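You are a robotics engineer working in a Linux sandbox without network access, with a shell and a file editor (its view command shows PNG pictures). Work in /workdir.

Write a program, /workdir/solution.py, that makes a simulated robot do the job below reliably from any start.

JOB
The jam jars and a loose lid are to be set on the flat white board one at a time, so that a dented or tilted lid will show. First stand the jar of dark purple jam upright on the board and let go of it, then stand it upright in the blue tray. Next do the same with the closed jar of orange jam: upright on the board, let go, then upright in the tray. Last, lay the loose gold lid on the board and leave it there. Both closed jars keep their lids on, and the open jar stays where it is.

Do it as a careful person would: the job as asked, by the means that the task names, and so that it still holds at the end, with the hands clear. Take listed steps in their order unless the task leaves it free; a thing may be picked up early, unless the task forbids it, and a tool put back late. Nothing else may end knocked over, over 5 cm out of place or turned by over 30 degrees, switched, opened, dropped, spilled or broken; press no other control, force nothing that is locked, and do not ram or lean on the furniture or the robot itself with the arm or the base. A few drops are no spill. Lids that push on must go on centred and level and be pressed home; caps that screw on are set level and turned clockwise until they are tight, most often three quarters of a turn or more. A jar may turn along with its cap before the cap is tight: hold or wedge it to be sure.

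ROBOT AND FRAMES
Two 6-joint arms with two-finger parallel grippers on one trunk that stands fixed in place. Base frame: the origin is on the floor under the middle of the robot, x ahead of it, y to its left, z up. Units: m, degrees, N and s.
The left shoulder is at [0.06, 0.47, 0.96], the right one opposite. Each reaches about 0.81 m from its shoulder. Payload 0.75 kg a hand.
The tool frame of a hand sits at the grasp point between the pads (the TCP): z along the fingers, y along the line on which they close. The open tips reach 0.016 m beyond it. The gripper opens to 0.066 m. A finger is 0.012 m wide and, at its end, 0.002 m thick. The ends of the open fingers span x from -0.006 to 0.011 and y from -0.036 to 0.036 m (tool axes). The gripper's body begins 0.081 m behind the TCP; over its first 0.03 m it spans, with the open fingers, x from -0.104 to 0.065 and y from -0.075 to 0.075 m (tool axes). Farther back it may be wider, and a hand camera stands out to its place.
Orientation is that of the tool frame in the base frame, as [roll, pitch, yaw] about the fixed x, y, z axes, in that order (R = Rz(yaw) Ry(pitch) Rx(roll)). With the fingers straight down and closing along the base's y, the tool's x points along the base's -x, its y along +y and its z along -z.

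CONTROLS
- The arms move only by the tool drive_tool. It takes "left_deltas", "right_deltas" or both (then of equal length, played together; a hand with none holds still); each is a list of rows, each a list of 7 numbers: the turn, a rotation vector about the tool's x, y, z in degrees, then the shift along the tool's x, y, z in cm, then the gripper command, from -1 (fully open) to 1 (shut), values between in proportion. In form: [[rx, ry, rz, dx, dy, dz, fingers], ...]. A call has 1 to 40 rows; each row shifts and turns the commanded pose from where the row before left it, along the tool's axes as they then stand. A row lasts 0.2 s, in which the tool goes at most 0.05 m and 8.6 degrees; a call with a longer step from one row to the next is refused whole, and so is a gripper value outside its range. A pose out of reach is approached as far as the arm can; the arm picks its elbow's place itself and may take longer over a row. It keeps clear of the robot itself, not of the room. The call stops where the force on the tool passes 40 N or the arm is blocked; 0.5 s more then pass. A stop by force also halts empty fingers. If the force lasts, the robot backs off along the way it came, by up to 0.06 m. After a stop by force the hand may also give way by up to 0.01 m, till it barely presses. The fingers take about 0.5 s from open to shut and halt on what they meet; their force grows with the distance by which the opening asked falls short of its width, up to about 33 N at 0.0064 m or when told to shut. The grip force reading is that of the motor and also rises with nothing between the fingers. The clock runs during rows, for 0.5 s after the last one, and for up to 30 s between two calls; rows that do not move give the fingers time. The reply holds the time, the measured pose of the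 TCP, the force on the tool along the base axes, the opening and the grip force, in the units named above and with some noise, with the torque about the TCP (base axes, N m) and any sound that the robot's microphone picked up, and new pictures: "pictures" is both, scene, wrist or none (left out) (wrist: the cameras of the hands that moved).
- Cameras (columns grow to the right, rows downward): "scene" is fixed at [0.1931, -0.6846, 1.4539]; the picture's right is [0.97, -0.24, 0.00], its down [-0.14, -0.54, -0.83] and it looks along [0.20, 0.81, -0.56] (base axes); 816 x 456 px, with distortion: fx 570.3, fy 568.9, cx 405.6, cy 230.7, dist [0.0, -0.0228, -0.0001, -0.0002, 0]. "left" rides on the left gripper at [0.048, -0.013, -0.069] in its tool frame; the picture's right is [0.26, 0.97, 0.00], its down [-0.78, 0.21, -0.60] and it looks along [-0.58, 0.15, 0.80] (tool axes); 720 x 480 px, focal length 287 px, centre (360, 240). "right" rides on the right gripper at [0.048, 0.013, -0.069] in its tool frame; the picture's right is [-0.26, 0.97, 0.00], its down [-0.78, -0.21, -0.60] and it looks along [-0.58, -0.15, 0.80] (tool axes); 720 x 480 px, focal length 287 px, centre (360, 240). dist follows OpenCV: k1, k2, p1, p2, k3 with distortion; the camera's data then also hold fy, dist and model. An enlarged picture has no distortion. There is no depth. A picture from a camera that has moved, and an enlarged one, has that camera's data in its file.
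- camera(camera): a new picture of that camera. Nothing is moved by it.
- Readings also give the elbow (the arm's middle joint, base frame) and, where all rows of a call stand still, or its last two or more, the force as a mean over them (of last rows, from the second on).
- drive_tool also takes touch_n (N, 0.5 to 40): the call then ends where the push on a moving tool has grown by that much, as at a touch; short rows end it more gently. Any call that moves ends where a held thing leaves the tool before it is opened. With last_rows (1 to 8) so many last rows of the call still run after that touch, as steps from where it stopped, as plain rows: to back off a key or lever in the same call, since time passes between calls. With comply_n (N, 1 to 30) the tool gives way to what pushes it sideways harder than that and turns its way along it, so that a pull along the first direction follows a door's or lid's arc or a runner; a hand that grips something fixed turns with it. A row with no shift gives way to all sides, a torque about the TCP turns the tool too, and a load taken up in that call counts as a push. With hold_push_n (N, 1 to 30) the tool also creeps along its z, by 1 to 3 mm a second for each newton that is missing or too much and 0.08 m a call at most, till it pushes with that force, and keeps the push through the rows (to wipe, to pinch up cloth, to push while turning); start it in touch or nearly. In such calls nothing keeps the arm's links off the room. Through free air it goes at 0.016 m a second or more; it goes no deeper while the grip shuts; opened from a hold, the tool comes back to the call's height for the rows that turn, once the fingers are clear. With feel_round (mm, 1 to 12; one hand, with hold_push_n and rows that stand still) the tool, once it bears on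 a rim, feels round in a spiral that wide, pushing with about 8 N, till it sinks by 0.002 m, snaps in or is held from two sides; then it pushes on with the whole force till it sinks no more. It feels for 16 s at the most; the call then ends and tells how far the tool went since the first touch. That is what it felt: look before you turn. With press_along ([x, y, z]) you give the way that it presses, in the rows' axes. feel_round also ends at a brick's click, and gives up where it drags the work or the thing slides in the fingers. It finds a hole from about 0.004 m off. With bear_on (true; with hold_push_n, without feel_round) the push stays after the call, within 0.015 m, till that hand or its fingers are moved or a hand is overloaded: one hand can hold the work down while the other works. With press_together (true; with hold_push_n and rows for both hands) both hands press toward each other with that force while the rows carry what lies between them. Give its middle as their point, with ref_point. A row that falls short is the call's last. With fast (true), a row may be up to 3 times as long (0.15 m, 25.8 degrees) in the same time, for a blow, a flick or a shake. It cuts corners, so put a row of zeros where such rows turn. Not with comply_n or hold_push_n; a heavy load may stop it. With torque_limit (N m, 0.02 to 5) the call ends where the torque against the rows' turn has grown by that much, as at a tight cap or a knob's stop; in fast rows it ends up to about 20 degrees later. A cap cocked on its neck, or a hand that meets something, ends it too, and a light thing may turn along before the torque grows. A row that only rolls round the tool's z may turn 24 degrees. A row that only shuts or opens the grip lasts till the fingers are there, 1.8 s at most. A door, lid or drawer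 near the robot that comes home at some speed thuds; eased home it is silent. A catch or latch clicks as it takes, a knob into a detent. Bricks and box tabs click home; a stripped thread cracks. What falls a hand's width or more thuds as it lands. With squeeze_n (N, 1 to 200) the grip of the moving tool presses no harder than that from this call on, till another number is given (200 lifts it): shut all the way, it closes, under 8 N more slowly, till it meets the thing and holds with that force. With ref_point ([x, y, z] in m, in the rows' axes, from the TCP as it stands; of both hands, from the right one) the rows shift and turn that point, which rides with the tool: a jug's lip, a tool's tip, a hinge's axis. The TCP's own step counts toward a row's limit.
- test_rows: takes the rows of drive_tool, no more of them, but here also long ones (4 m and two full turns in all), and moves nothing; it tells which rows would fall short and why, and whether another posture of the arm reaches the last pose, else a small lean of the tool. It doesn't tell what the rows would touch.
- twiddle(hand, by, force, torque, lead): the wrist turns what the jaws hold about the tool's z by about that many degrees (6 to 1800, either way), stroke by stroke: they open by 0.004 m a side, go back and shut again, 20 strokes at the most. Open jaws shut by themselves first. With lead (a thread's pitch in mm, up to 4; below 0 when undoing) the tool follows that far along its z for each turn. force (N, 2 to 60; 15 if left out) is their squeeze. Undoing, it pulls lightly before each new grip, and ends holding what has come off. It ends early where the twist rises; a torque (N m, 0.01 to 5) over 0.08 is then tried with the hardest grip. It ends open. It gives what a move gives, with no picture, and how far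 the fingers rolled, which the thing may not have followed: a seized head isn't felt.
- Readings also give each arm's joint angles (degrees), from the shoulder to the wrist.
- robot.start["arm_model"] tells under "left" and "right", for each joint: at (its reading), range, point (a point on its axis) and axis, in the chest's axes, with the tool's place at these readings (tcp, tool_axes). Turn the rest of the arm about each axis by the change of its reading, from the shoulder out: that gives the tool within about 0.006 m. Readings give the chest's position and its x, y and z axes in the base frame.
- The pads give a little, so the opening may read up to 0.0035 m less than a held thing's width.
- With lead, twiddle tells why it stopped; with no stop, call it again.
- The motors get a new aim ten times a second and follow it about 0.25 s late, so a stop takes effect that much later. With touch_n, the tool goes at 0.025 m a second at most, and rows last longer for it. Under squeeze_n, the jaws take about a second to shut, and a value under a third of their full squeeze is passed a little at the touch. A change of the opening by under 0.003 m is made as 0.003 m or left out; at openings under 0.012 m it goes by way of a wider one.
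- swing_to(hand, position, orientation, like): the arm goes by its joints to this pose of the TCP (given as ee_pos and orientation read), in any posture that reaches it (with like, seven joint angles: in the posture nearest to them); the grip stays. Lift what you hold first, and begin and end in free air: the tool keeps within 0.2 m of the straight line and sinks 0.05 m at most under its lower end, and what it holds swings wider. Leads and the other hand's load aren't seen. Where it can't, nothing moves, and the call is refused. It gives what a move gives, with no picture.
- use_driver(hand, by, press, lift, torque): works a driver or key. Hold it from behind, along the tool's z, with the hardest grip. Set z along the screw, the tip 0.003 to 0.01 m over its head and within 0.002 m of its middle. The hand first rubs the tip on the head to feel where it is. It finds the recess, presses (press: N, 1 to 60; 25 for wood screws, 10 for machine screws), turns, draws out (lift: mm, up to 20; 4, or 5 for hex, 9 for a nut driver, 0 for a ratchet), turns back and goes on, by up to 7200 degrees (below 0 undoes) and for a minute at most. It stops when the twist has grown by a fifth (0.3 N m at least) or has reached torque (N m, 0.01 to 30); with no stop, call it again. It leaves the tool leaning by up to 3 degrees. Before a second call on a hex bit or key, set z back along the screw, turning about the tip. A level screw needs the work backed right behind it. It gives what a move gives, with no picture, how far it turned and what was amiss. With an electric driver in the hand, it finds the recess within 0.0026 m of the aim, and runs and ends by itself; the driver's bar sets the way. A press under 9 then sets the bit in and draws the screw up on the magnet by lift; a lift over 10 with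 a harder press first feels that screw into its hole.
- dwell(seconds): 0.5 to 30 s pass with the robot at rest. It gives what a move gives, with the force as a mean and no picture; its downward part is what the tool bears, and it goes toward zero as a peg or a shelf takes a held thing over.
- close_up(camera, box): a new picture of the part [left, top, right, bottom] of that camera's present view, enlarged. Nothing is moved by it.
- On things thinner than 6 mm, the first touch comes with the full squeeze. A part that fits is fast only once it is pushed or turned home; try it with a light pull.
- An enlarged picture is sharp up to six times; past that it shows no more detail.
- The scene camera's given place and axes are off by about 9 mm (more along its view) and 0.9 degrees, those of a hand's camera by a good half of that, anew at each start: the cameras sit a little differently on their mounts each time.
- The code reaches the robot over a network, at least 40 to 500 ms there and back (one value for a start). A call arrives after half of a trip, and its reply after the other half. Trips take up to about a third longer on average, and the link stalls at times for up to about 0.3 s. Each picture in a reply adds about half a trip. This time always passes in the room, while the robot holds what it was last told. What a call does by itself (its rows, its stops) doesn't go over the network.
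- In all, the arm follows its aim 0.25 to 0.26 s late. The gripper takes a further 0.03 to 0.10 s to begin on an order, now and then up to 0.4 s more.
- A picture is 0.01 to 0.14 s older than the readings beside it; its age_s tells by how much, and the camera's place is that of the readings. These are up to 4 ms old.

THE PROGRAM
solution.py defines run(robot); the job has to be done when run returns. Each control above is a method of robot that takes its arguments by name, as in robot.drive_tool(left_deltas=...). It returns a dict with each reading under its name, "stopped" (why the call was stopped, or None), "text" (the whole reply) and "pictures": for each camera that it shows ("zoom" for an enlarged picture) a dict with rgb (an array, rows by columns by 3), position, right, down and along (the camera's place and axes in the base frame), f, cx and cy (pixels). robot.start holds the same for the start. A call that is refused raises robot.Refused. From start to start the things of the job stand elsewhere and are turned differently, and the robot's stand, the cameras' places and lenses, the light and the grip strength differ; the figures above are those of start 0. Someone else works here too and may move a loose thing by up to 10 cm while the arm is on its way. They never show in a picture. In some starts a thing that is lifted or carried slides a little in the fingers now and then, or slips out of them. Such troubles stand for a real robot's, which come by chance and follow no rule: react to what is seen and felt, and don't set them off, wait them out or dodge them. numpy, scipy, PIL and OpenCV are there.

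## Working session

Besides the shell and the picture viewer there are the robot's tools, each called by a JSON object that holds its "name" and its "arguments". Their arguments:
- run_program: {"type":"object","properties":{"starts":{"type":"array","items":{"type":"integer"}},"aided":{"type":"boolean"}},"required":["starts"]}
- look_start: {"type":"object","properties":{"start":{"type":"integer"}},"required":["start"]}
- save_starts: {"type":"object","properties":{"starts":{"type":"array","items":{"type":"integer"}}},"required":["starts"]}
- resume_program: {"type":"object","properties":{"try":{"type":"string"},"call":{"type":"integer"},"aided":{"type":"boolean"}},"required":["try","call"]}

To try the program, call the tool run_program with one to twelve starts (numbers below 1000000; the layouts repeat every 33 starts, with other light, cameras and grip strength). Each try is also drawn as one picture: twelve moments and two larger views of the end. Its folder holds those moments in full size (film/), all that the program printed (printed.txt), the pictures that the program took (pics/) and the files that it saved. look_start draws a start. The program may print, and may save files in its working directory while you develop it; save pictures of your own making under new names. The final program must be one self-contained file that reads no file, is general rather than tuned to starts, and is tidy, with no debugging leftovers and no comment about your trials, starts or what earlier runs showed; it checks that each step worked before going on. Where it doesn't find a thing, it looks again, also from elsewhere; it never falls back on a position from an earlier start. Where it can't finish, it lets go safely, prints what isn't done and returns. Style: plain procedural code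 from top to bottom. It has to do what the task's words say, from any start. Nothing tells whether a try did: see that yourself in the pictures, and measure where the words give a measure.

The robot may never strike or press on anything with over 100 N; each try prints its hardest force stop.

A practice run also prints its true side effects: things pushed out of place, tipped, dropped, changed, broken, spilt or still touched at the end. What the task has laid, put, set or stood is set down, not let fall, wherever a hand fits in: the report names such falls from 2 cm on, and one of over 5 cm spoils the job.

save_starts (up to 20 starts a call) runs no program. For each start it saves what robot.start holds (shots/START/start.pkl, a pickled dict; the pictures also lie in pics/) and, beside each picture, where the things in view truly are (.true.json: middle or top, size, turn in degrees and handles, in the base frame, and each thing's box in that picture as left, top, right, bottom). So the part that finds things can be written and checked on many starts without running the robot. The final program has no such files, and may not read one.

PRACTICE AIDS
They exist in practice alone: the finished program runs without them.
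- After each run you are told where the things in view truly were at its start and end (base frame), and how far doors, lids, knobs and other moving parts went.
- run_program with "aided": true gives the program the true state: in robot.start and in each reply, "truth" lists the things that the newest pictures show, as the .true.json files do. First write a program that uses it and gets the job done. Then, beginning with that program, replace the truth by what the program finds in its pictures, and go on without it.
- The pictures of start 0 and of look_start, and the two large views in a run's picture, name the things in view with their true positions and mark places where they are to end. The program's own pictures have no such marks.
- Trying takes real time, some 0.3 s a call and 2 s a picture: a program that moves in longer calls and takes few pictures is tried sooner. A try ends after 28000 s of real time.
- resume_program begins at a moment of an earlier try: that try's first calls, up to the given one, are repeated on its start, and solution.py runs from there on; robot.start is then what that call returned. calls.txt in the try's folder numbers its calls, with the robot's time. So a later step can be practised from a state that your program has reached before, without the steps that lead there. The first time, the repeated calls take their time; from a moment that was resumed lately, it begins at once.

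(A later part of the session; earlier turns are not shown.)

```bash
cd /workdir; sed -n 1,380p dev/act.py
```

```text
HANDS = ("left", "right")
OTHER = {"left": "right", "right": "left"}
SIDE = {"left": 1, "right": -1}
SHOULDER = {"left": np.array([0.06, 0.47, 0.96]), "right": np.array([0.06, -0.47, 0.96])}
ARM_LENGTH, HAND_LENGTH = 0.606, 0.2
EASY_STRETCH, MOST_STRETCH = 0.51, 0.58
TRAVEL_Z = 1.04
TRAY_FLOOR = 0.004
HEIGHT = {"purple": JAR_LID_Z, "orange": JAR_LID_Z, "loose": 0.0075}
ERROR_SPREAD = np.r_[np.radians([1.0, 1.0, 0.0, 1.0, 2.2, 2.2, 2.2]), 0.002, 0.002, 0.003, np.radians([0.6, 0.6, 0.6])]
SLACK = np.radians([0.12, 0.9, 0.0, 0.45, 0.1, 0.22, 0.05])
LOOKOUTS = ((0, 1.16, 0), (0, 1.17, -0.06), (-0.10, 1.18, 0), (0.10, 1.13, 0.02), (0, 1.08, 0.05), (0.16, 1.2, -0.04))
JARS = ("purple", "orange", "open")


class Trouble(Exception):
    """A step did not work out."""


def error_map(state, hand, reading):
    """How an arm's errors (its joints' offsets, a shift and a twist) displace and turn the hand in a posture."""
    model = state["arms"][hand]
    points, axes = np.vstack([model["point"], model["tcp"]]), np.array(model["axis"], float)
    for k, angle in enumerate(np.radians(np.subtract(reading[hand + "_joint angles"], model["at"]))):
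        swing = turn(axes[k] * angle)
        points[k + 1:] = (points[k + 1:] - points[k]) @ swing.T + points[k]
        axes[k + 1:] = axes[k + 1:] @ swing.T
    joints = np.c_[np.cross(axes, points[-1] - points[:-1]), axes].T
    return np.c_[joints, np.eye(6, 3), np.r_[np.zeros((3, 3)), tool_pose(reading, hand)[1]]]


def hand_pose(state, hand):
    tcp, tool = tool_pose(state["reading"], hand)
    error = error_map(state, hand, state["reading"]) @ state["errors"][hand]
    return tcp + error[:3], turn(error[3:]) @ tool


def hand_axes(heading, tilt):
    """Fingers leaning from straight down by tilt toward a heading (radians), and closing across it."""
    return turn(UP * heading) @ turn([0, -tilt, 0]) @ np.diag([-1.0, 1.0, -1.0])


def bearing(hand, point):
    return np.arctan2(point[1] - SHOULDER[hand][1], point[0] - SHOULDER[hand][0])


def level(heading):
    return np.array([np.cos(heading), np.sin(heading), 0.0])


def stretch(hand, tcp, axes):
    return np.linalg.norm(tcp - HAND_LENGTH * axes[:, 2] - SHOULDER[hand])


def forearm(hand, tcp, axes):
    """The direction from the elbow to the wrist in a pose."""
    arm = tcp - HAND_LENGTH * axes[:, 2] - SHOULDER[hand]
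    slope = np.arcsin(arm[2] / np.linalg.norm(arm)) - np.arccos(min(np.linalg.norm(arm) / ARM_LENGTH, 1))
    return np.cos(slope) * level(np.arctan2(arm[1], arm[0])) + np.sin(slope) * UP


def wrist_bend(hand, tcp, axes):
    """How far the fingers dip below the line of the forearm, and how far they point aside from it (sines)."""
    along = forearm(hand, tcp, axes)
    aside = np.cross(UP, along) / np.linalg.norm(along[:2])
    return axes[:, 2] @ np.cross(aside, along), axes[:, 2] @ aside


def strain(hand, name, tcp, axes):
    """A cost for holding a thing in a pose: the arm loses its feel when its elbow or its wrist is nearly straight."""
    reach, (dip, aside) = stretch(hand, tcp, axes), wrist_bend(hand, tcp, axes)
    if reach > MOST_STRETCH + 0.008 or dip < -0.3 * abs(aside) or np.hypot(dip, aside) < 0.12:
        return np.inf
    easy = EASY_STRETCH + 0.025 * (name == "loose")
    return (max(reach - easy, 0) / 0.015) ** 2 + (max(0.25 - np.hypot(dip, aside), 0) / 0.06) ** 2 + (min(dip, 0) / 0.1) ** 2


def drive(state, hand, rows, **options):
    """Runs rows, and keeps track of where each joint's command now lies in the slack of its friction."""
    rows, before = np.array(rows, float), state["reading"]
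    reply = state["robot"].drive_tool(**{hand + "_deltas": np.c_[rows, np.full(len(rows), state["grip"][hand])].tolist()}, **options)
    state["reading"] = {**before, **reply}
    tool = tool_pose(before, hand)[1]
    asked = np.r_[tool @ rows[:, 3:].sum(0) / 100, tool @ np.radians(rows[:, :3].sum(0))]
    asked = np.linalg.lstsq(error_map(state, hand, before)[:, :7], asked, rcond=0.01)[0]
    turned = np.radians(np.subtract(reply[hand + "_joint angles"], before[hand + "_joint angles"]))
    slack = np.where(np.abs(turned) > 0.006, np.sign(turned) * SLACK, state["slack"][hand] + asked - turned)
    state["slack"][hand] = np.clip(slack, -SLACK, SLACK) * (not reply["stopped"])
    return reply["stopped"]


def step_toward(state, hand, tcp, axes, pace):
    """One soft call toward a pose. A joint that has to turn back is helped across the slack of its friction."""
    now, tool = hand_pose(state, hand)
    wish = np.r_[tcp - now, Rotation.from_matrix(axes @ tool.T).as_rotvec()]
    jacobian = error_map(state, hand, state["reading"])[:, :7]
    needed = np.linalg.lstsq(jacobian, wish, rcond=0.01)[0]
    extra = np.clip(np.sign(needed) * SLACK - state["slack"][hand], -1.5 * np.abs(needed), 1.5 * np.abs(needed))
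    wish += jacobian @ extra
    tool = tool_pose(state["reading"], hand)[1]
    way, swing = wish[:3], tool.T @ wish[3:]
    count = min(38, int(max(np.linalg.norm(way) / pace, np.linalg.norm(swing) / np.radians(7))) + 1)
    shares = np.r_[0.5, np.ones(count - 1), 0.5] / count if count > 1 else np.ones(1)
    rows = []
    for share in shares:
        rows.append([*np.degrees(swing * share), *(100 * share * tool.T @ way)])
        tool = tool @ turn(swing * share)
    return drive(state, hand, rows)


def move(state, hand, tcp, axes, within=0.004, pace=0.04, calls=5):
    """Goes to a pose and corrects for the lag of the soft joints. Far out, their friction alone can stop a call."""
    stops = 0
    for _ in range(calls):
        far = stretch(hand, tcp, axes) > EASY_STRETCH - 0.015 and state["grip"][hand] > 0
        stopped = step_toward(state, hand, tcp, axes, min(pace, 0.006) if far or stops else pace)
        now, tool = hand_pose(state, hand)
        stops += bool(stopped)
        if stopped and (stops > 2 or stretch(hand, now, tool) < EASY_STRETCH):
            raise Trouble(f"the {hand} hand was stopped")
        if np.linalg.norm(now - tcp) < within and Rotation.from_matrix(tool.T @ axes).magnitude() < 0.025:
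            return
    if np.linalg.norm(now - tcp) > 0.025:
        raise Trouble(f"the {hand} hand did not get where it should")


def travel(state, hand, tcp, axes, within=0.01):
    """Takes an empty hand to a pose by way of the free air above the jars."""
    now, tool = hand_pose(state, hand)
    if np.linalg.norm(now - tcp) < within and Rotation.from_matrix(tool.T @ axes).magnitude() < 0.04:
        return
    if now[2] < TRAVEL_Z - 0.02:
        move(state, hand, in_reach(hand, np.r_[now[:2], TRAVEL_Z], tool), tool, within=0.02)
    if tcp[2] < TRAVEL_Z - 0.02:
        move(state, hand, in_reach(hand, np.r_[tcp[:2], TRAVEL_Z], axes), axes, within=0.02)
    move(state, hand, tcp, axes, within)


def in_reach(hand, tcp, axes):
    """The pose's place, drawn in toward the shoulder where the arm would be too straight."""
    for _ in range(60):
        if stretch(hand, tcp, axes) <= MOST_STRETCH - 0.005:
            break
        tcp = tcp - 0.005 * level(bearing(hand, tcp))
    return tcp


def set_grip(state, hand, grip, squeeze=200):
    state["grip"][hand] = grip
    drive(state, hand, np.zeros((2, 6)), squeeze_n=squeeze)


def view_of(state, hand, picture, reading):
    """A hand camera's picture, with its pose corrected by what is known of that hand's errors."""
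    view = make_view(picture, reading, hand, state["mount"][hand])
    mapping = error_map(state, hand, reading)
    error = mapping @ state["errors"][hand]
    tcp, twist = view["tcp"] + error[:3], turn(error[3:])
    return dict(view, tcp=tcp, tool=twist @ view["tool"], axes=view["axes"] @ twist.T, error_map=mapping,
                position=tcp + twist @ (view["position"] - view["tcp"]))


def photograph(state, hand):
    drive(state, hand, np.zeros((1, 6)))
    return state["robot"].camera(camera=hand)["pictures"][hand], state["reading"]


def look(state, hand):
    return view_of(state, hand, *photograph(state, hand))


def lookout(hand, point, variant=0):
    """A pose on the hand's own side, clear of the other hand's work, from which a point shows above the fingers."""
    aside, height, closer = LOOKOUTS[variant]
    heading = bearing(hand, point)
    distance = np.clip(np.linalg.norm(point[:2] - SHOULDER[hand][:2]) - 0.27, 0.27, 0.38) + closer
    tcp = np.r_[SHOULDER[hand][:2], height] + distance * level(heading) + aside * level(heading + SIDE[hand] * np.pi / 2)
    way = np.r_[point[:2], COUNTER_Z + 0.03] - tcp
    tilt = np.arctan2(np.linalg.norm(way[:2]) + 0.07, 0.02 - way[2]) - np.radians(11)
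    return tcp, hand_axes(np.arctan2(way[1], way[0]), max(tilt, 0.0))


def overview(hand, variant=0):
    x, y, z, heading, tilt = ((0.27, 0.18, 1.18, 0, 0), (0.27, 0.30, 1.19, -10, 10), (0.30, 0.12, 1.13, 15, 15), (0.24, 0.24, 1.19, -35, 0))[variant]
    return np.array([x, y * SIDE[hand], z]), hand_axes(np.radians(heading * SIDE[hand]), np.radians(tilt))


def close_look(hand, point):
    """A pose just above the jars' height from which a point shows at short range."""
    heading = bearing(hand, point)
    for tilt in np.radians(np.arange(10, 46, 5)):
        axes = hand_axes(heading, tilt)
        tcp = np.r_[point[:2], 1.01] - level(heading) * ((1.065 - point[2]) * np.tan(tilt + 0.3) - 0.065)
        if stretch(hand, tcp, axes) < EASY_STRETCH + 0.04:
            break
    return in_reach(hand, tcp, axes), axes


def sightings(view):
    """The things that a view shows well: for each, its lid's middle and axis, or its four corners."""
    seen = {}
    for lid in find_lids(view):
        sight = lid["centre"] - view["position"]
        if lid["kind"] and lid["seen"] > 0.8 and sight[2] < -0.35 * np.linalg.norm(sight):
            seen[lid["kind"]] = dict(lid, points=lid["centre"][None])
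    for name, found in (("board", find_board(view, 0.01)), ("tray", find_tray(view, 0.01))):
        if found and found["whole"]:
            seen[name] = found
    return seen


def model_points(name, pose):
    size = {"board": BOARD_SIZE, "tray": TRAY_SIZE}.get(name)
    return placed(np.array([UP * HEIGHT[name]]) if size is None else rectangle(size, size[2]), pose)


def pose_from(points):
    side = points[0] - points[1 % len(points)]
    return np.r_[points.mean(0)[:2], np.arctan2(side[1], side[0])]


def adjust(records):
    """Finds the arms' errors and the things' poses with which all sightings agree."""
    names = sorted({name for _, _, seen in records for name in seen})
    poses = []
    for name in names:
        guesses = np.array([pose_from(seen[name]["points"]) for _, _, seen in records if name in seen])
        poses.append(guesses[np.linalg.norm(guesses[:, :2] - np.median(guesses[:, :2], 0), axis=1).argmin()])

    def unpack(x):
        return dict(zip(HANDS, x[:26].reshape(2, 13) * ERROR_SPREAD)), dict(zip(names, poses + x[26:].reshape(-1, 3) * 0.1))

    def misfit(x):
        errors, places = unpack(x)
        parts = []
        for hand, view, seen in records:
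            error = view["error_map"] @ errors[hand]
            twist = turn(error[3:])
            for name, found in seen.items():
                pose = places[name]
                expected = (model_points(name, pose) - view["tcp"] - error[:3]) @ twist + view["tcp"] - view["position"]
                if np.cos(pose_from(found["points"])[2] - pose[2]) < 0:
                    expected = np.roll(expected, 2, axis=0)
                sight = found["points"] - view["position"]
                ranges, wanted = (np.linalg.norm(v, axis=1, keepdims=True) for v in (sight, expected))
                noise = np.hypot(0.008, 0.0015 / ranges) * np.sqrt(len(sight))
                parts += [(sight / ranges - expected / wanted) / noise, (ranges / wanted - 1) / 0.03 / np.sqrt(len(sight))]
                if "axis" in found and ranges < 0.2:
                    parts.append((twist @ found["axis"])[:2] / 0.025)
        misfits = np.concatenate([part.ravel() for part in parts])
        return np.r_[x, np.sign(misfits) * softness * np.sqrt(np.log1p((misfits / softness) ** 2))]

    x = np.zeros(26 + 3 * len(names))
    for softness in (6, 2):
        x = least_squares(misfit, x, max_nfev=15).x
    return unpack(x)


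def survey(state):
    """Looks over the counter with both hands; calibrates their cameras and finds where everything stands."""
    robot, shots, records = state["robot"], [], []

    def shoot(hand, pose):
        travel(state, hand, *pose)
        shots.append((hand, *photograph(state, hand)))

    def study():
        for hand, picture, reading in shots[len(records):]:
            view = view_of(state, hand, picture, reading)
            records.append((hand, view, sightings(view)))

    def count(name, hand=None):
        return sum(name in seen for by, _, seen in records if hand in (None, by))

    def guess(name):
        return np.median([seen[name]["points"].mean(0) for _, _, seen in records if name in seen], axis=0)

    for hand in HANDS:
        pictures = [(robot.start["pictures"][hand], robot.start)]
        for variant in range(4):
            shoot(hand, overview(hand, variant))
            pictures.append(shots[-1][1:])
            mount, share = calibrate_mount([make_view(*picture, hand, np.zeros(3)) for picture in pictures])
            if share > (1, 0.85, 0.7, 0.5)[variant]:
                break
        else:
            raise Trouble(f"the {hand} camera does not show its fingertips")
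        state["mount"][hand] = mount
    study()
    for variant in (2, 3):
        for hand in HANDS:
            if not all(count(name) for name in ("board", *HEIGHT)):
                shoot(hand, overview(hand, variant))
                study()
                travel(state, hand, *overview(hand, 1))
    for name in ("tray", "board"):
        for hand in HANDS:
            for variant in (0, 3, 2, 4, 5):
                place = guess(name) if count(name) else np.array([0.6 if name == "tray" else 0.4, 0.05, COUNTER_Z])
                shoot(hand, lookout(hand, place, variant))
                study()
                if name in records[-1][2]:
                    break
        if not count(name):
            raise Trouble(f"the {name} was not found")
    for hand in HANDS:
        jars = [guess(name) for name in ("purple", "orange") if count(name)]
        for place in [guess("board")] + sorted(jars, key=lambda jar: np.linalg.norm(jar - SHOULDER[hand]))[:1]:
            shoot(hand, close_look(hand, place))
        travel(state, hand, *overview(hand, 1))
    study()
    state["errors"], poses = adjust(records)
    for name, pose in poses.items():
        state["things"][name] = model_points(name, pose)[0] if name in HEIGHT else pose
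    closed = [state["things"][name] for name in ("purple", "orange") if name in poses]
    places = [find_open_jar(view_of(state, *shot), closed) for shot in shots]
    places = [place for place in places if place is not None]
    if places:
        state["things"]["open"] = np.median(places, axis=0)


def support_height(state, place):
    """How high above the counter the surface at a place is."""
    if inside(state["things"]["board"], BOARD_SIZE, place) > 0:
        return BOARD_SIZE[2]
    return TRAY_FLOOR if inside(state["things"]["tray"], TRAY_SIZE, place) > 0 else 0.0


def inside(pose, size, points):
    """How far points lie inside a rectangle, seen from above (below 0: outside)."""
    local = np.abs((np.asarray(points)[..., :2] - pose[:2]) @ turn(UP * pose[2])[:2, :2]) - size[:2] / 2
    return -np.linalg.norm(np.maximum(local, 0), axis=-1) - np.minimum(local.max(-1), 0)


def note_lids(state, view, wanted):
    """Notes the place of each wanted lid that a view shows well away from where it was thought; gives those seen."""
    names = []
    for lid in sorted(find_lids(view), key=lambda lid: -lid["seen"]):
        name, sight = lid["kind"], lid["centre"] - view["position"]
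        distance = np.linalg.norm(sight)
        if name not in wanted or name in names or lid["seen"] < 0.75 or sight[2] > -0.3 * distance:
            continue
        z = COUNTER_Z + support_height(state, lid["centre"]) + HEIGHT[name]
        centre = view["position"] + sight * (z - view["position"][2]) / sight[2]
        if abs(lid["centre"][2] - z) < 0.012 + 0.04 * distance and in_work_area(centre):
            names.append(name)
            if np.linalg.norm(centre - state["things"].get(name, np.inf)) > 0.006 + 0.03 * distance ** 2 / -sight[2]:
                state["things"][name] = centre
    return names


def search(state, name):
    """Looks for a lid from where the hands are, then toward where it was last seen, then all over the counter."""
    last = state["things"].get(name)
    hands = sorted(HANDS, key=lambda hand: 0 if last is None else np.linalg.norm(last - SHOULDER[hand]))
    looks = [(hand, None) for hand in sorted(HANDS, key=lambda hand: hand_pose(state, hand)[0][2])]
    if last is not None:
        looks += [(hand, lookout(hand, last, variant)) for variant in (0, 4) for hand in hands]
    for hand, pose in looks + [(hand, overview(hand, variant)) for variant in range(4) for hand in hands]:
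        if pose:
            travel(state, OTHER[hand], *overview(OTHER[hand], 1), within=0.03)
            travel(state, hand, *pose, within=0.02)
        if name in note_lids(state, look(state, hand), (name, "purple", "orange")):
            return
    raise Trouble(f"the {name} lid was not found")


def goal_in_view(state, view, goal):
    """Checks the board or the tray against a view and notes a new pose if it was moved; False if it does not show."""
    pose = state["things"][goal]
    if goal == "board":
        found = fit_board(view, *shade_and_cover(view), np.r_[pose, 0, 0, 0], 0.004) or find_board(view, 0.004)
    else:
        blue = colour_masks(view)["blue"] > 0
        wide, narrow = (filled(view, placed(TRAY_SHAPE * [scale, scale, 1], pose)) for scale in (1.1, 0.9))
        bare = view["colour"].min(2) > 0.6
        if blue[narrow].mean() > 0.4 and blue[~wide].sum() < 0.03 * blue.sum() and bare[narrow].mean() < 0.1:
            return True
```

```bash
cd /workdir; sed -n 380,760p dev/act.py
```

```text
            return True
        found = find_tray(view, 0.004)
    if not found or not found["whole"]:
        return False
    size = BOARD_SIZE if goal == "board" else TRAY_SIZE
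    sight = found["points"] - view["position"]
    seen = pose_from(view["position"] + sight * (COUNTER_Z + size[2] - view["position"][2]) / sight[:, 2:])
    if np.linalg.norm(seen[:2] - pose[:2]) > 0.008 or abs(np.sin(seen[2] - pose[2])) > 0.1:
        state["things"][goal] = seen
    return True


def gripper_points():
    points = []
    for back in np.arange(0, 0.097, 0.012):
        for x in (max(-0.001 - 0.36 * back, -0.03), min(0.009 + 0.19 * back, 0.025)):
            points += [[x, side * y, 0.016 - back] for side in (-1, 1) for y in (0.033, min(0.036 + 0.5 * back, 0.075))]
    points += [[x, y, z] for x in np.linspace(-0.104, 0.065, 8) for y in np.linspace(-0.075, 0.075, 7) for z in (-0.081, -0.111)]
    points += [[x, y, -0.06] for x in (0.04, 0.06) for y in (-0.025, 0, 0.025)]
    points += [[x, y, z] for x in (-0.05, 0.05) for y in (-0.05, 0, 0.05) for z in (-0.15, -0.19, -0.23)]
    return np.array(points)


GRIPPER = gripper_points()


def arm_points(hand, tcp, axes):
    elbow = np.linspace(0, ARM_LENGTH / 2, 8)[:, None] * forearm(hand, tcp, axes)
    return np.r_[tcp + GRIPPER @ axes.T, tcp - HAND_LENGTH * axes[:, 2] - elbow]


def watch_goal(state, goal, plan, held=None):
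    """Has the idle hand look at the board or the tray, from a place that is out of the working hand's way."""
    hand, worker = OTHER[plan["hand"]], plan["hand"]
    busy = np.concatenate([arm_points(worker, *pose) for pose in plan["poses"] + [hand_pose(state, worker)]])
    poses = [lookout(hand, state["things"][goal], variant) for variant in range(len(LOOKOUTS))]
    poses = [pose for pose in poses if cdist(arm_points(hand, *pose), busy).min() > 0.085] + [overview(hand, 1)]
    for pose in poses:
        travel(state, hand, *pose, within=0.02)
        view = look(state, hand)
        if goal_in_view(state, view, goal):
            note_lids(state, view, {"purple", "orange"} - {held})
            return


def clearance(state, name, tcp, axes):
    """The least gap between the gripper and the things round it, apart from the one that it handles."""
    points = tcp + GRIPPER @ axes.T
    height = points[:, 2] - COUNTER_Z
    gaps = [height[GRIPPER[:, 2] < -0.05].min() - BOARD_SIZE[2],
            np.maximum(-inside(state["things"]["tray"], TRAY_SIZE, points), height - TRAY_SIZE[2]).min()]
    for jar in JARS:
        if jar != name and jar in state["things"]:
            offset = points - state["things"][jar]
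            gaps.append(np.maximum(np.linalg.norm(offset[:, :2], axis=1) - JAR_RADIUS, offset[:, 2] - 0.007).min())
    return min(gaps)


def grip_point(name, tilt):
    """Where in the tool's frame a lid's middle is to be: the tips end just under a jar's lid, or just over the counter."""
    depth = 0.005 if name == "loose" else 0.013
    ahead = 0.003 if name == "loose" else 0.0
    return FINGER_TIP[1] * [1, 0, 1] + hand_axes(0, tilt).T @ [ahead, 0, depth]


def approach_stages(name):
    """Distance back and up from the grasp for each stop on the way in."""
    return ((0.04, 0.07), (0.02, 0.022), (0.008, 0.007), (0, 0)) if name == "loose" else ((0.07, 0.06), (0.03, 0.016), (0.013, 0.005), (0, 0))


def stance(state, hand, name, centre, tilt, rise):
    """The cheapest heading for holding a lid at a place, and its cost; the hand also has to get in and out there."""
    best = (np.inf, None)
    for swerve in np.radians([0, 12, -12, 25, -25, 40, -40]):
        heading = bearing(hand, centre) + swerve
        axes = hand_axes(heading, tilt)
        tcp = centre - axes @ grip_point(name, tilt)
        cost = 3 * abs(swerve) + max(strain(hand, name, tcp, axes), strain(hand, name, tcp + UP * rise, axes))
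        if cost >= best[0]:
            continue
        gap = min(clearance(state, name, tcp - back * level(heading) + up * UP, axes) for back, up in approach_stages(name))
        cost += (max(0.025 - gap, 0) / 0.01) ** 2
        if gap > 0.004 and cost < best[0]:
            best = (cost, heading)
    return best


def tray_spots(state, name):
    """Places for a jar in the tray. The first jar gets the farther of two that lie well apart and are easy to reach."""
    room = TRAY_SIZE[:2] / 2 - JAR_RADIUS - 0.02
    grid = np.array([[x, y, 0] for x in np.linspace(-1, 1, 5) for y in np.linspace(-1, 1, 7)]) * [*room, 0]
    spots = placed(grid, state["things"]["tray"])[:, :2]
    distance = np.min([np.linalg.norm(spots - SHOULDER[hand][:2], axis=1) for hand in HANDS], axis=0)
    cost = (np.maximum(distance - 0.62, 0) / 0.04) ** 2 + 0.5 * np.max(np.abs(grid[:, :2]) / room, axis=1) ** 2
    there = [state["things"][jar][:2] for jar in JARS if jar != name and jar in state["things"]
             and inside(state["things"]["tray"], TRAY_SIZE, state["things"][jar]) > 0]
    apart = np.linalg.norm(spots[:, None] - (np.array(there) if there else spots), axis=2)
    crowding = np.where(apart < 0.092, np.inf, (np.maximum(0.125 - apart, 0) / 0.015) ** 2)
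    if there:
        cost = cost + crowding.sum(1)
    else:
        way = np.linalg.norm(spots - state["things"]["board"][:2], axis=1)
        cost = cost + np.min(cost + crowding + 20 * np.maximum(way - way[:, None], 0), axis=1)
    return [(cost[k], spots[k]) for k in np.argsort(cost)[:6] if np.isfinite(cost[k])]


def goal_centres(state, name, goal):
    """Where the lid's middle may be once the thing stands on its goal, each with a cost."""
    if goal == "board":
        return [(0.0, np.r_[state["things"]["board"][:2], COUNTER_Z + BOARD_SIZE[2] + HEIGHT[name]])]
    return [(cost, np.r_[spot, COUNTER_Z + TRAY_FLOOR + HEIGHT[name]]) for cost, spot in tray_spots(state, name)]


def best_end(state, hand, name, centres, tilt):
    """The cost, the lid's place and the hand's heading of the easiest way to set a thing down."""
    options = [(extra, centre, *stance(state, hand, name, centre, tilt, 0.05)) for extra, centre in centres]
    return min(((extra + cost, centre, heading) for extra, centre, cost, heading in options),
               key=lambda option: option[0], default=(np.inf, None, None))


def plan_transfer(state, name, goal):
    """Chooses the hand and the tilt with which a thing can be both taken and set down."""
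    best, start, centres = (np.inf,), state["things"][name], goal_centres(state, name, goal)
    for hand in HANDS:
        for tilt in np.radians(np.arange(20, 67, 4)):
            cost, heading = stance(state, hand, name, start, tilt, 0.04)
            cost += ((np.degrees(tilt) - 30) / 14) ** 2
            if cost < best[0]:
                end_cost, end, end_heading = best_end(state, hand, name, centres, tilt)
                if cost + end_cost < best[0]:
                    best = (cost + end_cost, hand, tilt, [(start, heading), (end, end_heading)])
    if not np.isfinite(best[0]):
        raise Trouble(f"no hand can take the {name} lid to the {goal}")
    _, hand, tilt, ends = best
    poses = [(np.r_[place[:2], z] - back * level(heading), hand_axes(heading, tilt))
             for place, heading in ends for z, back in ((place[2], 0), (TRAVEL_Z, 0), (TRAVEL_Z, 0.07))]
    return {"hand": hand, "tilt": tilt, "heading": ends[0][1], "poses": poses}


def nearest_lid(view, place, within):
    """The lid that a view shows best close to where one is expected."""
    near = np.linalg.norm(place - view["position"]) < NEAR
    expected = fit_lid(view, goldness(view, near), free_pixels(view, 3).astype(np.float32), place)
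    lids = find_lids(view) + ([dict(expected, kind=None)] if expected and expected["seen"] > 0.6 else [])
    lids = [lid for lid in lids if np.linalg.norm(lid["centre"] - place) < within]
    return max(lids, key=lambda lid: lid["seen"] + 0.1 * bool(lid["kind"]), default=None)


def back_away(state, hand):
    """Lifts the open fingers off a lid and draws them back to where the camera has it in view."""
    tcp, axes = hand_pose(state, hand)
    move(state, hand, tcp + 0.03 * UP, axes, within=0.01, pace=0.012)
    move(state, hand, tcp + 0.05 * np.cross(UP, axes[:, 1]) + 0.05 * UP, axes, within=0.012, pace=0.02)


def grasp(state, name, plan):
    """Closes in on a lid by the hand's own camera and shuts the fingers on it."""
    hand, axes = plan["hand"], hand_axes(plan["heading"], plan["tilt"])
    ahead, planned = level(plan["heading"]), state["things"][name]
    centre, stages = planned, approach_stages(name)
    for number, (back, up) in enumerate(stages):
        offset = up * UP - back * ahead - axes @ grip_point(name, plan["tilt"])
        across, along = ((0.012, 0.015), (0.0012, 0.004), (0.001, 0.003), (0.0015, 0.002))[number]
        for _ in range(6):
            if number == 0:
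                travel(state, hand, centre + offset, axes)
            else:
                move(state, hand, centre + offset, axes, within=0.002, pace=0.012, calls=2)
            view = look(state, hand)
            lid = nearest_lid(view, centre, 0.03 if number == 0 else 0.015)
            if lid is None and number == 3:
                lid = {"centre": centre, "kind": name}
            if lid is None or lid["kind"] not in (name, None) or np.linalg.norm(lid["centre"] - planned) > 0.035:
                raise Trouble(f"the {name} lid is not where it was")
            centre = lid["centre"]
            error = turn(-UP * plan["heading"]) @ (centre + offset - view["tcp"])
            if abs(error[1]) < across and abs(error[2]) < along and abs(error[0]) < 1.5 * along:
                break
        else:
            if abs(error[1]) > across + 0.001 or np.linalg.norm(error) > 2.5 * along:
                raise Trouble(f"the {hand} hand did not line up with the {name} lid")
    state["things"][name] = centre
    state["errors"][hand][9] += planned[2] - centre[2]
    centre[2] = planned[2]
    plan["origin"] = centre, plan["heading"]
    set_grip(state, hand, 1, 15 if name == "loose" else 200)
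    if not holding(state, hand):
        raise Trouble(f"the fingers missed the {name} lid")


def holding(state, hand):
    return state["grip"][hand] > 0 and 0.052 < state["reading"][hand + "_finger_gap"] < 0.064


def lid_in_hand(state, hand, name, tilt):
    """Where the held lid's middle is in the tool's frame."""
    view = look(state, hand)
    lid = nearest_lid(view, view["tcp"] + view["tool"] @ grip_point(name, tilt), 0.025)
    if not holding(state, hand):
        raise Trouble(f"the {name} lid slipped out of the fingers")
    return grip_point(name, tilt) if lid is None else (view["tool"].T @ (lid["centre"] - view["tcp"])) * [1, 0, 1]


def route(state, name, plan, start, end, end_heading):
    """Stops (place, heading) and the height for carrying a thing low, clear of the other things."""
    things, hand, tilt = state["things"], plan["hand"], plan["tilt"]
    across = np.cross(UP, end - start) / (np.linalg.norm((end - start)[:2]) + 1e-6)
    swerves = plan["heading"] - bearing(hand, start), end_heading - bearing(hand, end)
    best = (np.inf, None, None)
    for bulge in (0, 0.03, -0.03, 0.06, -0.06, 0.1, -0.1, 0.14, -0.14):
        shares = np.linspace(0, 1, 25)
        places = start + shares[:, None] * (end - start) + (bulge * np.sin(np.pi * shares))[:, None] * across
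        headings = [bearing(hand, place) + swerve for place, swerve in zip(places, np.interp(shares, (0, 1), swerves))]
        if places[:, 0].min() < min(start[0], end[0]) - 0.01:
            continue
        over = [size[2] for goal, size in (("board", BOARD_SIZE), ("tray", TRAY_SIZE))
                if inside(things[goal], size, places).max() > -JAR_RADIUS - 0.015]
        beside = min((np.linalg.norm(places[:, :2] - things[jar][:2], axis=1).min()
                      for jar in JARS if jar != name and jar in things), default=1) - 2 * JAR_RADIUS
        for height in (max(over, default=0) + 0.014, 0.07, 0.135):
            places[:, 2] = COUNTER_Z + height + HEIGHT[name]
            poses = [(place - hand_axes(heading, tilt) @ grip_point(name, tilt), hand_axes(heading, tilt))
                     for place, heading in zip(places[::2], headings[::2])]
            gap = min(1 if height > 0.13 else beside, *(clearance(state, name, *pose) for pose in poses))
            cost = 40 * height + 10 * abs(bulge) + (max(0.03 - gap, 0) / 0.012) ** 2
            cost += min(max(strain(hand, name, *pose) for pose in poses), 40) / 4
            if gap > 0.006 and cost < best[0] and max(stretch(hand, *pose) for pose in poses) < MOST_STRETCH + 0.012:
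                best = (cost, places.copy(), headings)
    if best[1] is None:
        raise Trouble(f"there is no free way for the {name} lid")
    count = int(np.linalg.norm(np.diff(best[1], axis=0), axis=1).sum() / 0.04) + 1
    return [(best[1][k], best[2][k]) for k in np.linspace(0, 24, count + 1).round().astype(int)]


def carry_to(state, name, plan, end, end_heading, goal=None):
    """Lifts the held thing and takes it over a place; gives the pose for setting it down, or None if the goal moved."""
    hand, tilt, things = plan["hand"], plan["tilt"], state["things"]
    held, goal_pose = lid_in_hand(state, hand, name, tilt), things.get(goal)
    for place, heading in route(state, name, plan, things[name], end, end_heading):
        axes = hand_axes(heading, tilt)
        move(state, hand, place - axes @ held, axes, within=0.005, pace=0.015, calls=6)
        things[name], plan["heading"] = place, heading
        before, held = held, lid_in_hand(state, hand, name, tilt)
        if (axes @ (before - held))[2] > 0.003:
            move(state, hand, place - axes @ held, axes, within=0.004, pace=0.015)
        if goal and goal_in_view(state, look(state, OTHER[hand]), goal) and things[goal] is not goal_pose:
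            return None
    return end - axes @ held, axes


def deliver(state, name, goal, plan):
    """Carries the held thing to its goal, which the other hand watches, and lowers it until it stands there."""
    hand = plan["hand"]
    for _ in range(5):
        cost, end, end_heading = best_end(state, hand, name, goal_centres(state, name, goal), plan["tilt"])
        if not np.isfinite(cost):
            raise Trouble(f"the {goal} cannot be reached with this grip")
        pose = carry_to(state, name, plan, end, end_heading, goal)
        if pose:
            left_over = lower(state, hand, *pose)
            state["things"][name] = end + left_over * UP
            if abs(left_over) < 0.009 or not holding(state, hand):
                return
            watch_goal(state, goal, plan, name)
    raise Trouble(f"the {name} lid does not come to rest on the {goal}")


def lower(state, hand, tcp, axes):
    """Lowers the held thing in small steps until it is borne, and takes the push off. Gives the height left over tcp."""
    stalled = 0.0
    for _ in range(40):
        before = hand_pose(state, hand)[0]
        gap, aside = before[2] - tcp[2], np.linalg.norm((tcp - before)[:2])
        step = 0.001 if gap > 0.003 and aside > max(0.003, gap / 2) else np.clip(gap / 2.5, 0.003, 0.01)
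        stopped = step_toward(state, hand, np.r_[(tcp if gap > 0.003 else before)[:2], before[2] - step], axes, 0.005)
        sunk = before[2] - hand_pose(state, hand)[0][2]
        stalled = 0.0 if stopped or sunk > 0.45 * step else stalled + step - sunk
        signs = int(gap - sunk < 0.003) + int(state["reading"][hand + "_force"][2] > 4)
        if not holding(state, hand) or stalled > (0.04, 0.018, 0.005)[signs]:
            break
    if stalled > 0:
        drive(state, hand, [[0, 0, 0, *(100 * min(stalled, 0.012) * tool_pose(state["reading"], hand)[1].T @ UP)]])
    return hand_pose(state, hand)[0][2] - tcp[2]


def stands_on(state, hand, name, goal):
    """Checks by the hand that let go of it that a thing stands upright and well inside its goal."""
    view = look(state, hand)
    lid = nearest_lid(view, state["things"][name], 0.04)
    if lid is None:
        return False
    floor, size, margin = (BOARD_SIZE[2], BOARD_SIZE, 0.03) if goal == "board" else (TRAY_FLOOR, TRAY_SIZE, JAR_RADIUS)
    state["things"][name] = np.r_[lid["centre"][:2], COUNTER_Z + floor + HEIGHT[name]]
    return (abs(lid["centre"][2] - COUNTER_Z - floor - HEIGHT[name]) < 0.009 and lid["axis"][2] > np.cos(0.14)
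            and inside(state["things"][goal], size, lid["centre"]) > margin)


def recover(state, name, plan):
    """After a mishap: puts back what is still held, opens the fingers and gets the hand clear."""
    hand = plan["hand"]
    if holding(state, hand):
        try:
            pose = carry_to(state, name, plan, *plan["origin"])
        except Trouble:
            tcp, axes = hand_pose(state, hand)
            pose = np.r_[tcp[:2], COUNTER_Z + support_height(state, tcp) + HEIGHT[name]], axes
        lower(state, hand, *pose)
    if state["grip"][hand] > 0:
        set_grip(state, hand, -1)
    if hand_pose(state, hand)[0][2] < TRAVEL_Z - 0.05:
        back_away(state, hand)


def transfer(state, name, goal):
    """Stands a thing on its goal and lets go of it; tries again when a step fails."""
    for attempt in range(7):
        plan = None
        try:
            if attempt or name not in state["things"]:
                search(state, name)
            watched = None
            for _ in range(3):
                plan = plan_transfer(state, name, goal)
                if watched != (plan["hand"], *state["things"][goal], *state["things"][name]):
                    watched = (plan["hand"], *state["things"][goal], *state["things"][name])
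                    watch_goal(state, goal, plan)
            grasp(state, name, plan)
            deliver(state, name, goal, plan)
            set_grip(state, plan["hand"], -1)
            back_away(state, plan["hand"])
            if stands_on(state, plan["hand"], name, goal):
                return
            raise Trouble(f"the {name} lid is not where it belongs")
        except Trouble as trouble:
            print(f"Trying again: {trouble}")
            if plan:
                recover(state, name, plan)
    raise Trouble(f"the {name} lid could not be brought to the {goal}")


def in_place(state, name, goal):
    """Looks once more whether a thing stands on its goal."""
    search(state, name)
    size = BOARD_SIZE if goal == "board" else TRAY_SIZE
    return inside(state["things"][goal], size, state["things"][name]) > 0.015


def park(state):
    for hand in sorted(HANDS, key=lambda hand: -hand_pose(state, hand)[0][2]):
        travel(state, hand, *overview(hand, 1), within=0.03)


def run(robot):
    state = {"robot": robot, "reading": robot.start, "arms": robot.start["arm_model"], "things": {},
             "grip": dict.fromkeys(HANDS, -1), "mount": dict.fromkeys(HANDS, np.zeros(3)),
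             "errors": dict.fromkeys(HANDS, np.zeros(13)), "slack": dict.fromkeys(HANDS, np.zeros(7))}
    steps = [("purple", "board"), ("purple", "tray"), ("orange", "board"), ("orange", "tray"), ("loose", "board")]
    try:
        survey(state)
        for _ in range(3):
            while steps:
                transfer(state, *steps[0])
                steps.pop(0)
            park(state)
            steps = [step for step in dict(purple="tray", orange="tray", loose="board").items() if not in_place(state, *step)]
            if not steps:
                break
    except (Trouble, robot.Refused) as trouble:
        print(f"Stopped: {trouble}")
    print(f"Not done: {steps}" if steps else "Done.")
    try:
        park(state)
    except (Trouble, robot.Refused) as trouble:
        print(f"The hands are not parked: {trouble}")
```

```bash
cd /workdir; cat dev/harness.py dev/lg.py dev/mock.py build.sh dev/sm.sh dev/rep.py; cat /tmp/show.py
```

```text
# ---- development harness ----
import pickle as _pk, time as _tm, traceback as _tb
_T=[];_L=[];_G={'t':0,'truth':None}
def _f(x):
    if isinstance(x,np.ndarray): return str(np.round(x,4).tolist()) if x.size<13 and x.ndim==1 else f'<{x.shape}>'
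    if isinstance(x,(float,np.floating)): return f'{x:.4f}'
    if isinstance(x,dict): return '<view>' if 'colour' in x else '' if 'robot' in x else '{'+', '.join(f'{k}:{_f(v)}' for k,v in x.items() if k not in('points','good','shown','poses','origin'))+'}'
    if isinstance(x,(list,tuple)): return '('+', '.join(_f(v) for v in x[:12])+')'
    return str(x)
def _say(s): _T.append(f"{_G['t']:.1f} {s}")
def _truth():
    T=_G['truth']
    return ' ; '.join(f"{t['name'][:3]} {t['centre']} t{t.get('tilt')}" for t in T if t['name'][:3] in('blu','apr','lid','mel','har')) if T else ''
def _wrap(n,pre=False):
    g=globals();fn=g[n]
    def w(*a,**k):
        if pre: _say(f'>> {n} {_f(a)}')
        try: r=fn(*a,**k)
        except Exception as e: _say(f'!! {n} {e!r}'); raise
        _say(f"   {n} {_f(a) if not pre and n not in('adjust',) else ''} -> {_f(r)}")
        if n in('survey','grasp','deliver','lower','stands_on','recover','search'):
            _say('   things '+_f(a[0]['things'])); _say('   TRUTH '+_truth())
        if n=='survey': _say('   calib '+str({h:(a[0]['errors'][h]*([57.3]*7+[1e3]*3+[57.3]*3)).round(1).tolist() for h in HANDS})); _G['errors0']={h:a[0]['errors'][h].copy() for h in HANDS}; _G['nsurvey']=len([e for e in _L if e[0]=='pic'])
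        if a and isinstance(a[0],dict) and 'robot' in a[0]: _G['state']=a[0]
        return r
    g[n]=w
for _n in('transfer','survey','grasp','deliver','carry_to','lower','recover','search','watch_goal'): _wrap(_n,True)
for _n in('plan_transfer','nearest_lid','lid_in_hand','stands_on','goal_in_view','calibrate_mount','note_lids','in_place'): _wrap(_n)
class _R:
    def __init__(s,r): s.r=r; s.start=r.start; s.Refused=r.Refused; s.n=0
    def __getattr__(s,n):
        def c(**k):
            r=getattr(s.r,n)(**k); s.n+=1
            _G['t']=r.get('time_s',_G['t']); _G['truth']=r.get('truth',_G['truth'])
            if n=='drive_tool':
                h='left' if 'left_deltas' in k else 'right'; rows=np.array(k[h+'_deltas']); _G['read']={a:b for a,b in r.items() if a not in('pictures','text')}
                d=tool_pose(r,h)[1]@rows[:,3:6].sum(0)*10
                snd=[l for l in r['text'].split('\n') if 'sound' in l or 'hear' in l]
                _say(f"      #{s.n} {h[0]} cmd {np.round(d,1).tolist()} g{rows[-1,6]:.0f} at {r[h+'_ee_pos']} F {r[h+'_force']} q {[round(r[h+'_joint angles'][j]) for j in(1,3,4,5)]} gap {r[h+'_finger_gap']} {r[h+'_grasp_force']} {r['stopped'] or ''} {snd or ''}")
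                _L.append(('move',h,s.n,_G['read'],rows))
            if n=='camera':
                _say(f"      #{s.n} camera {k['camera']}"); st=_G.get('state')
                _L.append(('pic',k['camera'],s.n,{a:b for a,b in r['pictures'][k['camera']].items() if a!='rgb'},_G.get('read'),r.get('truth')))
            return r
        return c
_run=run
def run(robot):
    t0=_tm.process_time()
    try: _run(_R(robot))
    except Exception: _say(_tb.format_exc()); print(_tb.format_exc()[-600:])
    st=_G.get('state') or {}
    _say(f'cpu {_tm.process_time()-t0:.0f}')
    open('trace.txt','w').write('\n'.join(_T)+'\n')
    _pk.dump(dict(log=_L,errors0=_G.get('errors0'),nsurvey=_G.get('nsurvey'),state={k:v for k,v in st.items() if k not in('robot','reading')},truth=robot.start.get('truth')),open('log.pkl','wb'))
import sys; sys.path.insert(0,'/workdir/dev')
from ov import *
from PIL import Image
import os
def load_code():
    g={}
    exec(compile(open('/workdir/dev/vision.py').read()+open('/workdir/dev/act.py').read(),'code','exec'),g)
    return g
C=load_code(); globals().update({k:v for k,v in C.items() if not k.startswith('__')})
class Run:
    def __init__(s,d):
        s.d=d if d.startswith('/') else '/workdir/runs/'+d
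        D=pickle.load(open(s.d+'/log.pkl','rb')); s.log=D['log']; s.state=D['state']; s.T0=D['truth']; s.ns=D.get('nsurvey') or 8; s.start=int(d.split('start')[1])
        s.state.setdefault('arms',None); s.state['arms']=s.state['arms'] or pickle.load(open(f'/workdir/shots/{s.start%33}/start.pkl','rb'))['arm_model']; s.state['errors']=D.get('errors0') or dict.fromkeys(HANDS,np.zeros(13))
        fs=sorted((f for f in glob.glob(s.d+'/pics/*.png') if not os.path.basename(f).startswith('000')),key=lambda f:int(os.path.basename(f).split('_')[0]))
        P=[e for e in s.log if e[0]=='pic']
        assert len(P)==len(fs),(len(P),len(fs))
        s.P=[dict(n=e[2],hand=e[1],cam=e[3],read=e[4],truth=e[5],file=f) for e,f in zip(P,fs)]
    def pic(s,p): return dict(p['cam'],rgb=np.array(Image.open(p['file']).convert('RGB')))
    def get(s,n): return next(p for p in s.P if p['n']==n)
    def raw(s,p): return view_of(dict(s.state,errors=dict.fromkeys(HANDS,np.zeros(13))),p['hand'],s.pic(p),p['read'])
    def view(s,p): return view_of(s.state,p['hand'],s.pic(p),p['read'])
"""logic test: ideal arms, truth vision. usage: mock.py layout[:event] ...  events: m<name> (moved at approach), s (slip), g<goal> (goal moved in carry)"""
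import sys; sys.path.insert(0,'/workdir/dev')
from plans import true_things,start_truth,pickle,np,load_code
from lag import fk,JJ
from scipy.spatial.transform import Rotation
import time
def trial(s,ev='',seed=0,verbose=False):
    g=load_code(); rng=np.random.default_rng(seed); st0=pickle.load(open(f'/workdir/shots/{s}/start.pkl','rb')); W=true_things(start_truth(s)); W.setdefault('open',np.array([.6,-.25,.939])); turn=g['turn']; CZ=g['COUNTER_Z']; H=g['HEIGHT']
    A={h:dict(q=np.array(st0[h+'_joint angles'],float),qc=np.array(st0[h+'_joint angles'],float),cmd=g['tool_pose'](st0,h),held=None,gap=.066,F=0) for h in g['HANDS']}; hist=[]; N=dict(calls=0,ev=[e for e in ev.split(',') if e],maxq=0,minbend=99,hits=set())
    sup=lambda p:g['support_height']({'things':W},p)
    def shift(n):
        for _ in range(300):
            a=rng.uniform(0,6.28); p=W[n].copy(); p[:2]+=rng.uniform(.05,.1)*np.array([np.cos(a),np.sin(a)])
            r={'board':.075,'tray':.15}.get(n,.04)
            if p[0]>.3 and all((g['inside'](W[o],g[o.upper()+'_SIZE'],p)<-r-.005) if o in('board','tray') else np.linalg.norm(W[o][:2]-p[:2])>r+.045 for o in W if o!=n):
                if n in H: p[2]=CZ+sup(p)+H[n]
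                W[n]=p; hist.append(f'MOVED {n}'); return
    class R:
        start=st0
        class Refused(Exception): pass
        def drive_tool(self,squeeze_n=None,**k):
            (key,rows),=k.items(); h=key.split('_')[0]; a=A[h]; m=st0['arm_model'][h]; p,T=a['cmd']; N['calls']+=1; assert 1<=len(rows)<=40
            for r in np.array(rows):
                assert np.linalg.norm(r[:3])<=8.6 and np.linalg.norm(r[3:6])<=5,r
                p=p+T@r[3:6]/100; T=T@turn(np.radians(r[:3])); a['F']=0
                def ik(q,want,T):
                    for it in range(4):
                        pc,Tc,J=fk(m,q); e=np.r_[want-pc,Rotation.from_matrix(T@Tc.T).as_rotvec()]; J=J[:,JJ]
                        q[JJ]+=np.degrees(np.linalg.solve(J.T@J+1e-5*np.eye(6),J.T@e))
                ik(a['qc'],p,T); b=np.degrees(g['SLACK'])*1.15; a['q']=np.clip(a['q'],a['qc']-b,a['qc']+b)
                if a['held']:
                    pc,Tc,_=fk(m,a['q']); n,loc=a['held']; c=pc+Tc@loc; low=CZ+sup(c)+H[n]-c[2]
                    if low>0: ik(a['q'],pc+[0,0,low],Tc); a['F']=5+500*low
                N['maxq']=max(N['maxq'],abs(a['q'][4]),abs(a['q'][6])); pc,Tc,_=fk(m,a['q'])
                if a['held']: W[a['held'][0]]=pc+Tc@a['held'][1]
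                P=pc+g['GRIPPER']@Tc.T
                for n in g['JARS']:
                    d=P-W[n]
                    pen=np.maximum(np.linalg.norm(d[:,:2],axis=1)-np.where(d[:,2]>-.018,.03,.036),d[:,2]-.007)
                    if pen.min()<-0.001:
                        import traceback; fr=[f.name for f in traceback.extract_stack() if f.filename=='code'][1:-3]
                        N['hits'].add((n,len(hist),'>'.join(fr[1:]),round(-pen.min()*1000),tuple((g['GRIPPER'][pen.argmin()]*1000).round().astype(int).tolist())))
                    if a['held'] and a['held'][0]!=n and np.linalg.norm((W[a['held'][0]]-W[n])[:2])<.066 and W[a['held'][0]][2]-H[a['held'][0]]<W[n][2]+.007: N['hits'].add('carried>'+n)
            a['cmd']=p,T
            def drop(w):
                n=a['held'][0]; z=CZ+sup(W[n])+H[n]; hist.append(f"{w} {n[0]}>{ {0:'c',.016:'B',.004:'T'}[sup(W[n])]}{(W[n][2]-z)*1000:.0f}"); W[n][2]=z; a['held']=None
            if r[6]>0 and a['gap']>.065:
                a['gap']=0
                for n in H:
                    loc=Tc.T@(W[n]-pc)
                    if np.linalg.norm(loc-[0,0,.006])<.012: a['held']=n,loc*[1,0,1]; a['gap']=.06; hist.append(h[0]); a['since']=N['calls']
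            if r[6]<0:
                a['gap']=.066
                if a['held']: drop('put')
            for e in N['ev'][:1]:
                if e[0]=='m' and not a['held'] and np.linalg.norm(pc-W[e[1:]])<.12: shift(e[1:]); N['ev'].pop(0)
                if e[0]=='o' and pc[2]<1.0: shift(e[1:]); N['ev'].pop(0)
                if a['held'] and N['calls']-a['since']>=8:
                    if e[0]=='s' and a['held'][0]==e[1:]: drop('SLIP'); a['gap']=0; N['ev'].pop(0)
                    if e[0]=='g' and (e[1:]=='board')==(sum(x=='l' or x=='r' for x in hist)%2==1): shift(e[1:]); N['ev'].pop(0)
            return {h+'_ee_pos':pc.tolist(),h+'_orientation':Rotation.from_matrix(Tc).as_euler('xyz',degrees=True).tolist(),h+'_joint angles':a['q'].tolist(),h+'_finger_gap':a['gap'],h+'_force':[0,0,a['F']],'stopped':None}
    def look(state,h):
        g['drive'](state,h,np.zeros((1,6))); p,T=g['hand_pose'](state,h); sg=-g['SIDE'][h]
        return dict(tcp=p,tool=T,position=p+T@[.048,.013*sg,-.069],axes=np.array([[-.26*sg,.97,0],[-.78,-.21*sg,-.6],[-.58,-.15*sg,.8]])@T.T,f=287,centre=np.array([360,240]))
    def vis(v,p): u=g['project'](v,p); return 30<u[0]<690 and 20<u[1]<300 and np.linalg.norm(p-v['position'])<.6
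    def goal_in_view(state,v,goal):
        if not vis(v,np.r_[W[goal][:2],CZ]): return False
        if np.linalg.norm(W[goal]-state['things'][goal])>.008: state['things'][goal]=W[goal].copy()
        return True
    def survey(state): state['things'].update({k:v.copy() for k,v in W.items()}); g['park'](state)
    g.update(look=look,survey=survey,goal_in_view=goal_in_view,fit_lid=lambda *a:None,goldness=lambda *a:0,free_pixels=lambda *a:np.zeros(1),
      find_open_jar=lambda v,c:W['open'].copy() if vis(v,W['open']) else None,
      find_lids=lambda v:[dict(centre=W[n].copy(),axis=np.array([0,0,1.]),fit=1,seen=1,kind=n) for n in H if vis(v,W[n])],print=lambda t:hist.append('<'+t.replace('Trying again: ','')+'>'))
    t=time.time(); g['run'](R())
    print(s,ev,' '.join(hist),'| calls',N['calls'],'maxq',round(N['maxq']),'HITS '+str(N['hits']) if N['hits'] else '',f'{time.time()-t:.0f}s')
if __name__=='__main__':
    for a in sys.argv[1:]:
        a=a.split(':')+['','0']; trial(int(a[0]),a[1],int(a[2] or 0))
#!/bin/bash
cd /workdir; cat dev/vision.py dev/act.py > solution.py; [ "$1" = dev ] && cat dev/harness.py >> solution.py; python3 -m py_compile solution.py
#!/bin/bash
# short trace: sm.sh RUN t0 t1
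awk -v a=${2:-0} -v b=${3:-9999} '$1>=a && $1<=b' /workdir/runs/$1/trace.txt | grep -v 'camera\|things {\|note_lids\|cmd \[0.0, 0.0, 0.0\] g-\?1 .*XXX' | sed 's/stopped in row.*/STOP/; s/<view>, //; s/  */ /g; s/<(3, 3)>//; s/, /,/g' | cut -c1-${W:-230}
import sys,re,pickle,numpy as np
for run in sys.argv[1:]:
    L=open(f'/workdir/runs/{run}/trace.txt').read().split('\n'); print('==',run,L[-2]); cur=''; held=[]; t0=0; n=0
    for l in L:
        if ' cmd ' in l and '[0.0, 0.0, 0.0]' not in l: n+=1
        if '>> grasp' in l: cur=re.sub(r'[(){}:]|hand|tilt|heading','',l.split('grasp')[1]).replace(', ',' ').split(); t0=float(l.split()[0]); held=[]; n=0
        if '   grasp ' in l: tg=(float(l.split()[0])-t0,n); n=0
        if '   carry_to ' in l: nc=n; n=0
        if 'lid_in_hand' in l and '->' in l: held.append(np.array(eval(l.split('->')[1]))*1000)
        if '   lower ' in l and held:
            H=np.array(held); print(f"  {t0:.0f} {cur[0][:3]} {cur[1][0]}{np.degrees(float(cur[2])):.0f} grasp {tg[0]:.0f}s/{tg[1]} carry {nc} lower {n} left {float(l.split('->')[1])*1000:.1f} held {H[0,[0,2]].round(1)} drift {(H[-1]-H[0])[[0,2]].round(1)} max {np.abs(H-H[0]).max():.1f}")
        if '!!' in l or 'stands_on' in l and 'False' in l or 'stopped in' in l or 'sound' in l or 'hear' in l: print('    ',re.sub(r' +',' ',l)[:110])
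import sys; sys.path.insert(0,'/workdir/dev')
from lg import *
ims=[]
for a in sys.argv[2:]:
    run,ns=a.split(':'); R=Run(run)
    for n in ns.split(','):
        p=min(R.P,key=lambda p:abs(p['n']-int(n))); im=R.pic(p)['rgb'].copy(); cv2.putText(im,f"{run[-2:]} {p['hand'][0]}{p['n']}",(10,470),0,1,(0,255,0),2); ims.append(im)
mont(ims,min(len(ims),2 if len(ims)<5 else 3),'/workdir/m.png',float(sys.argv[1]))
```

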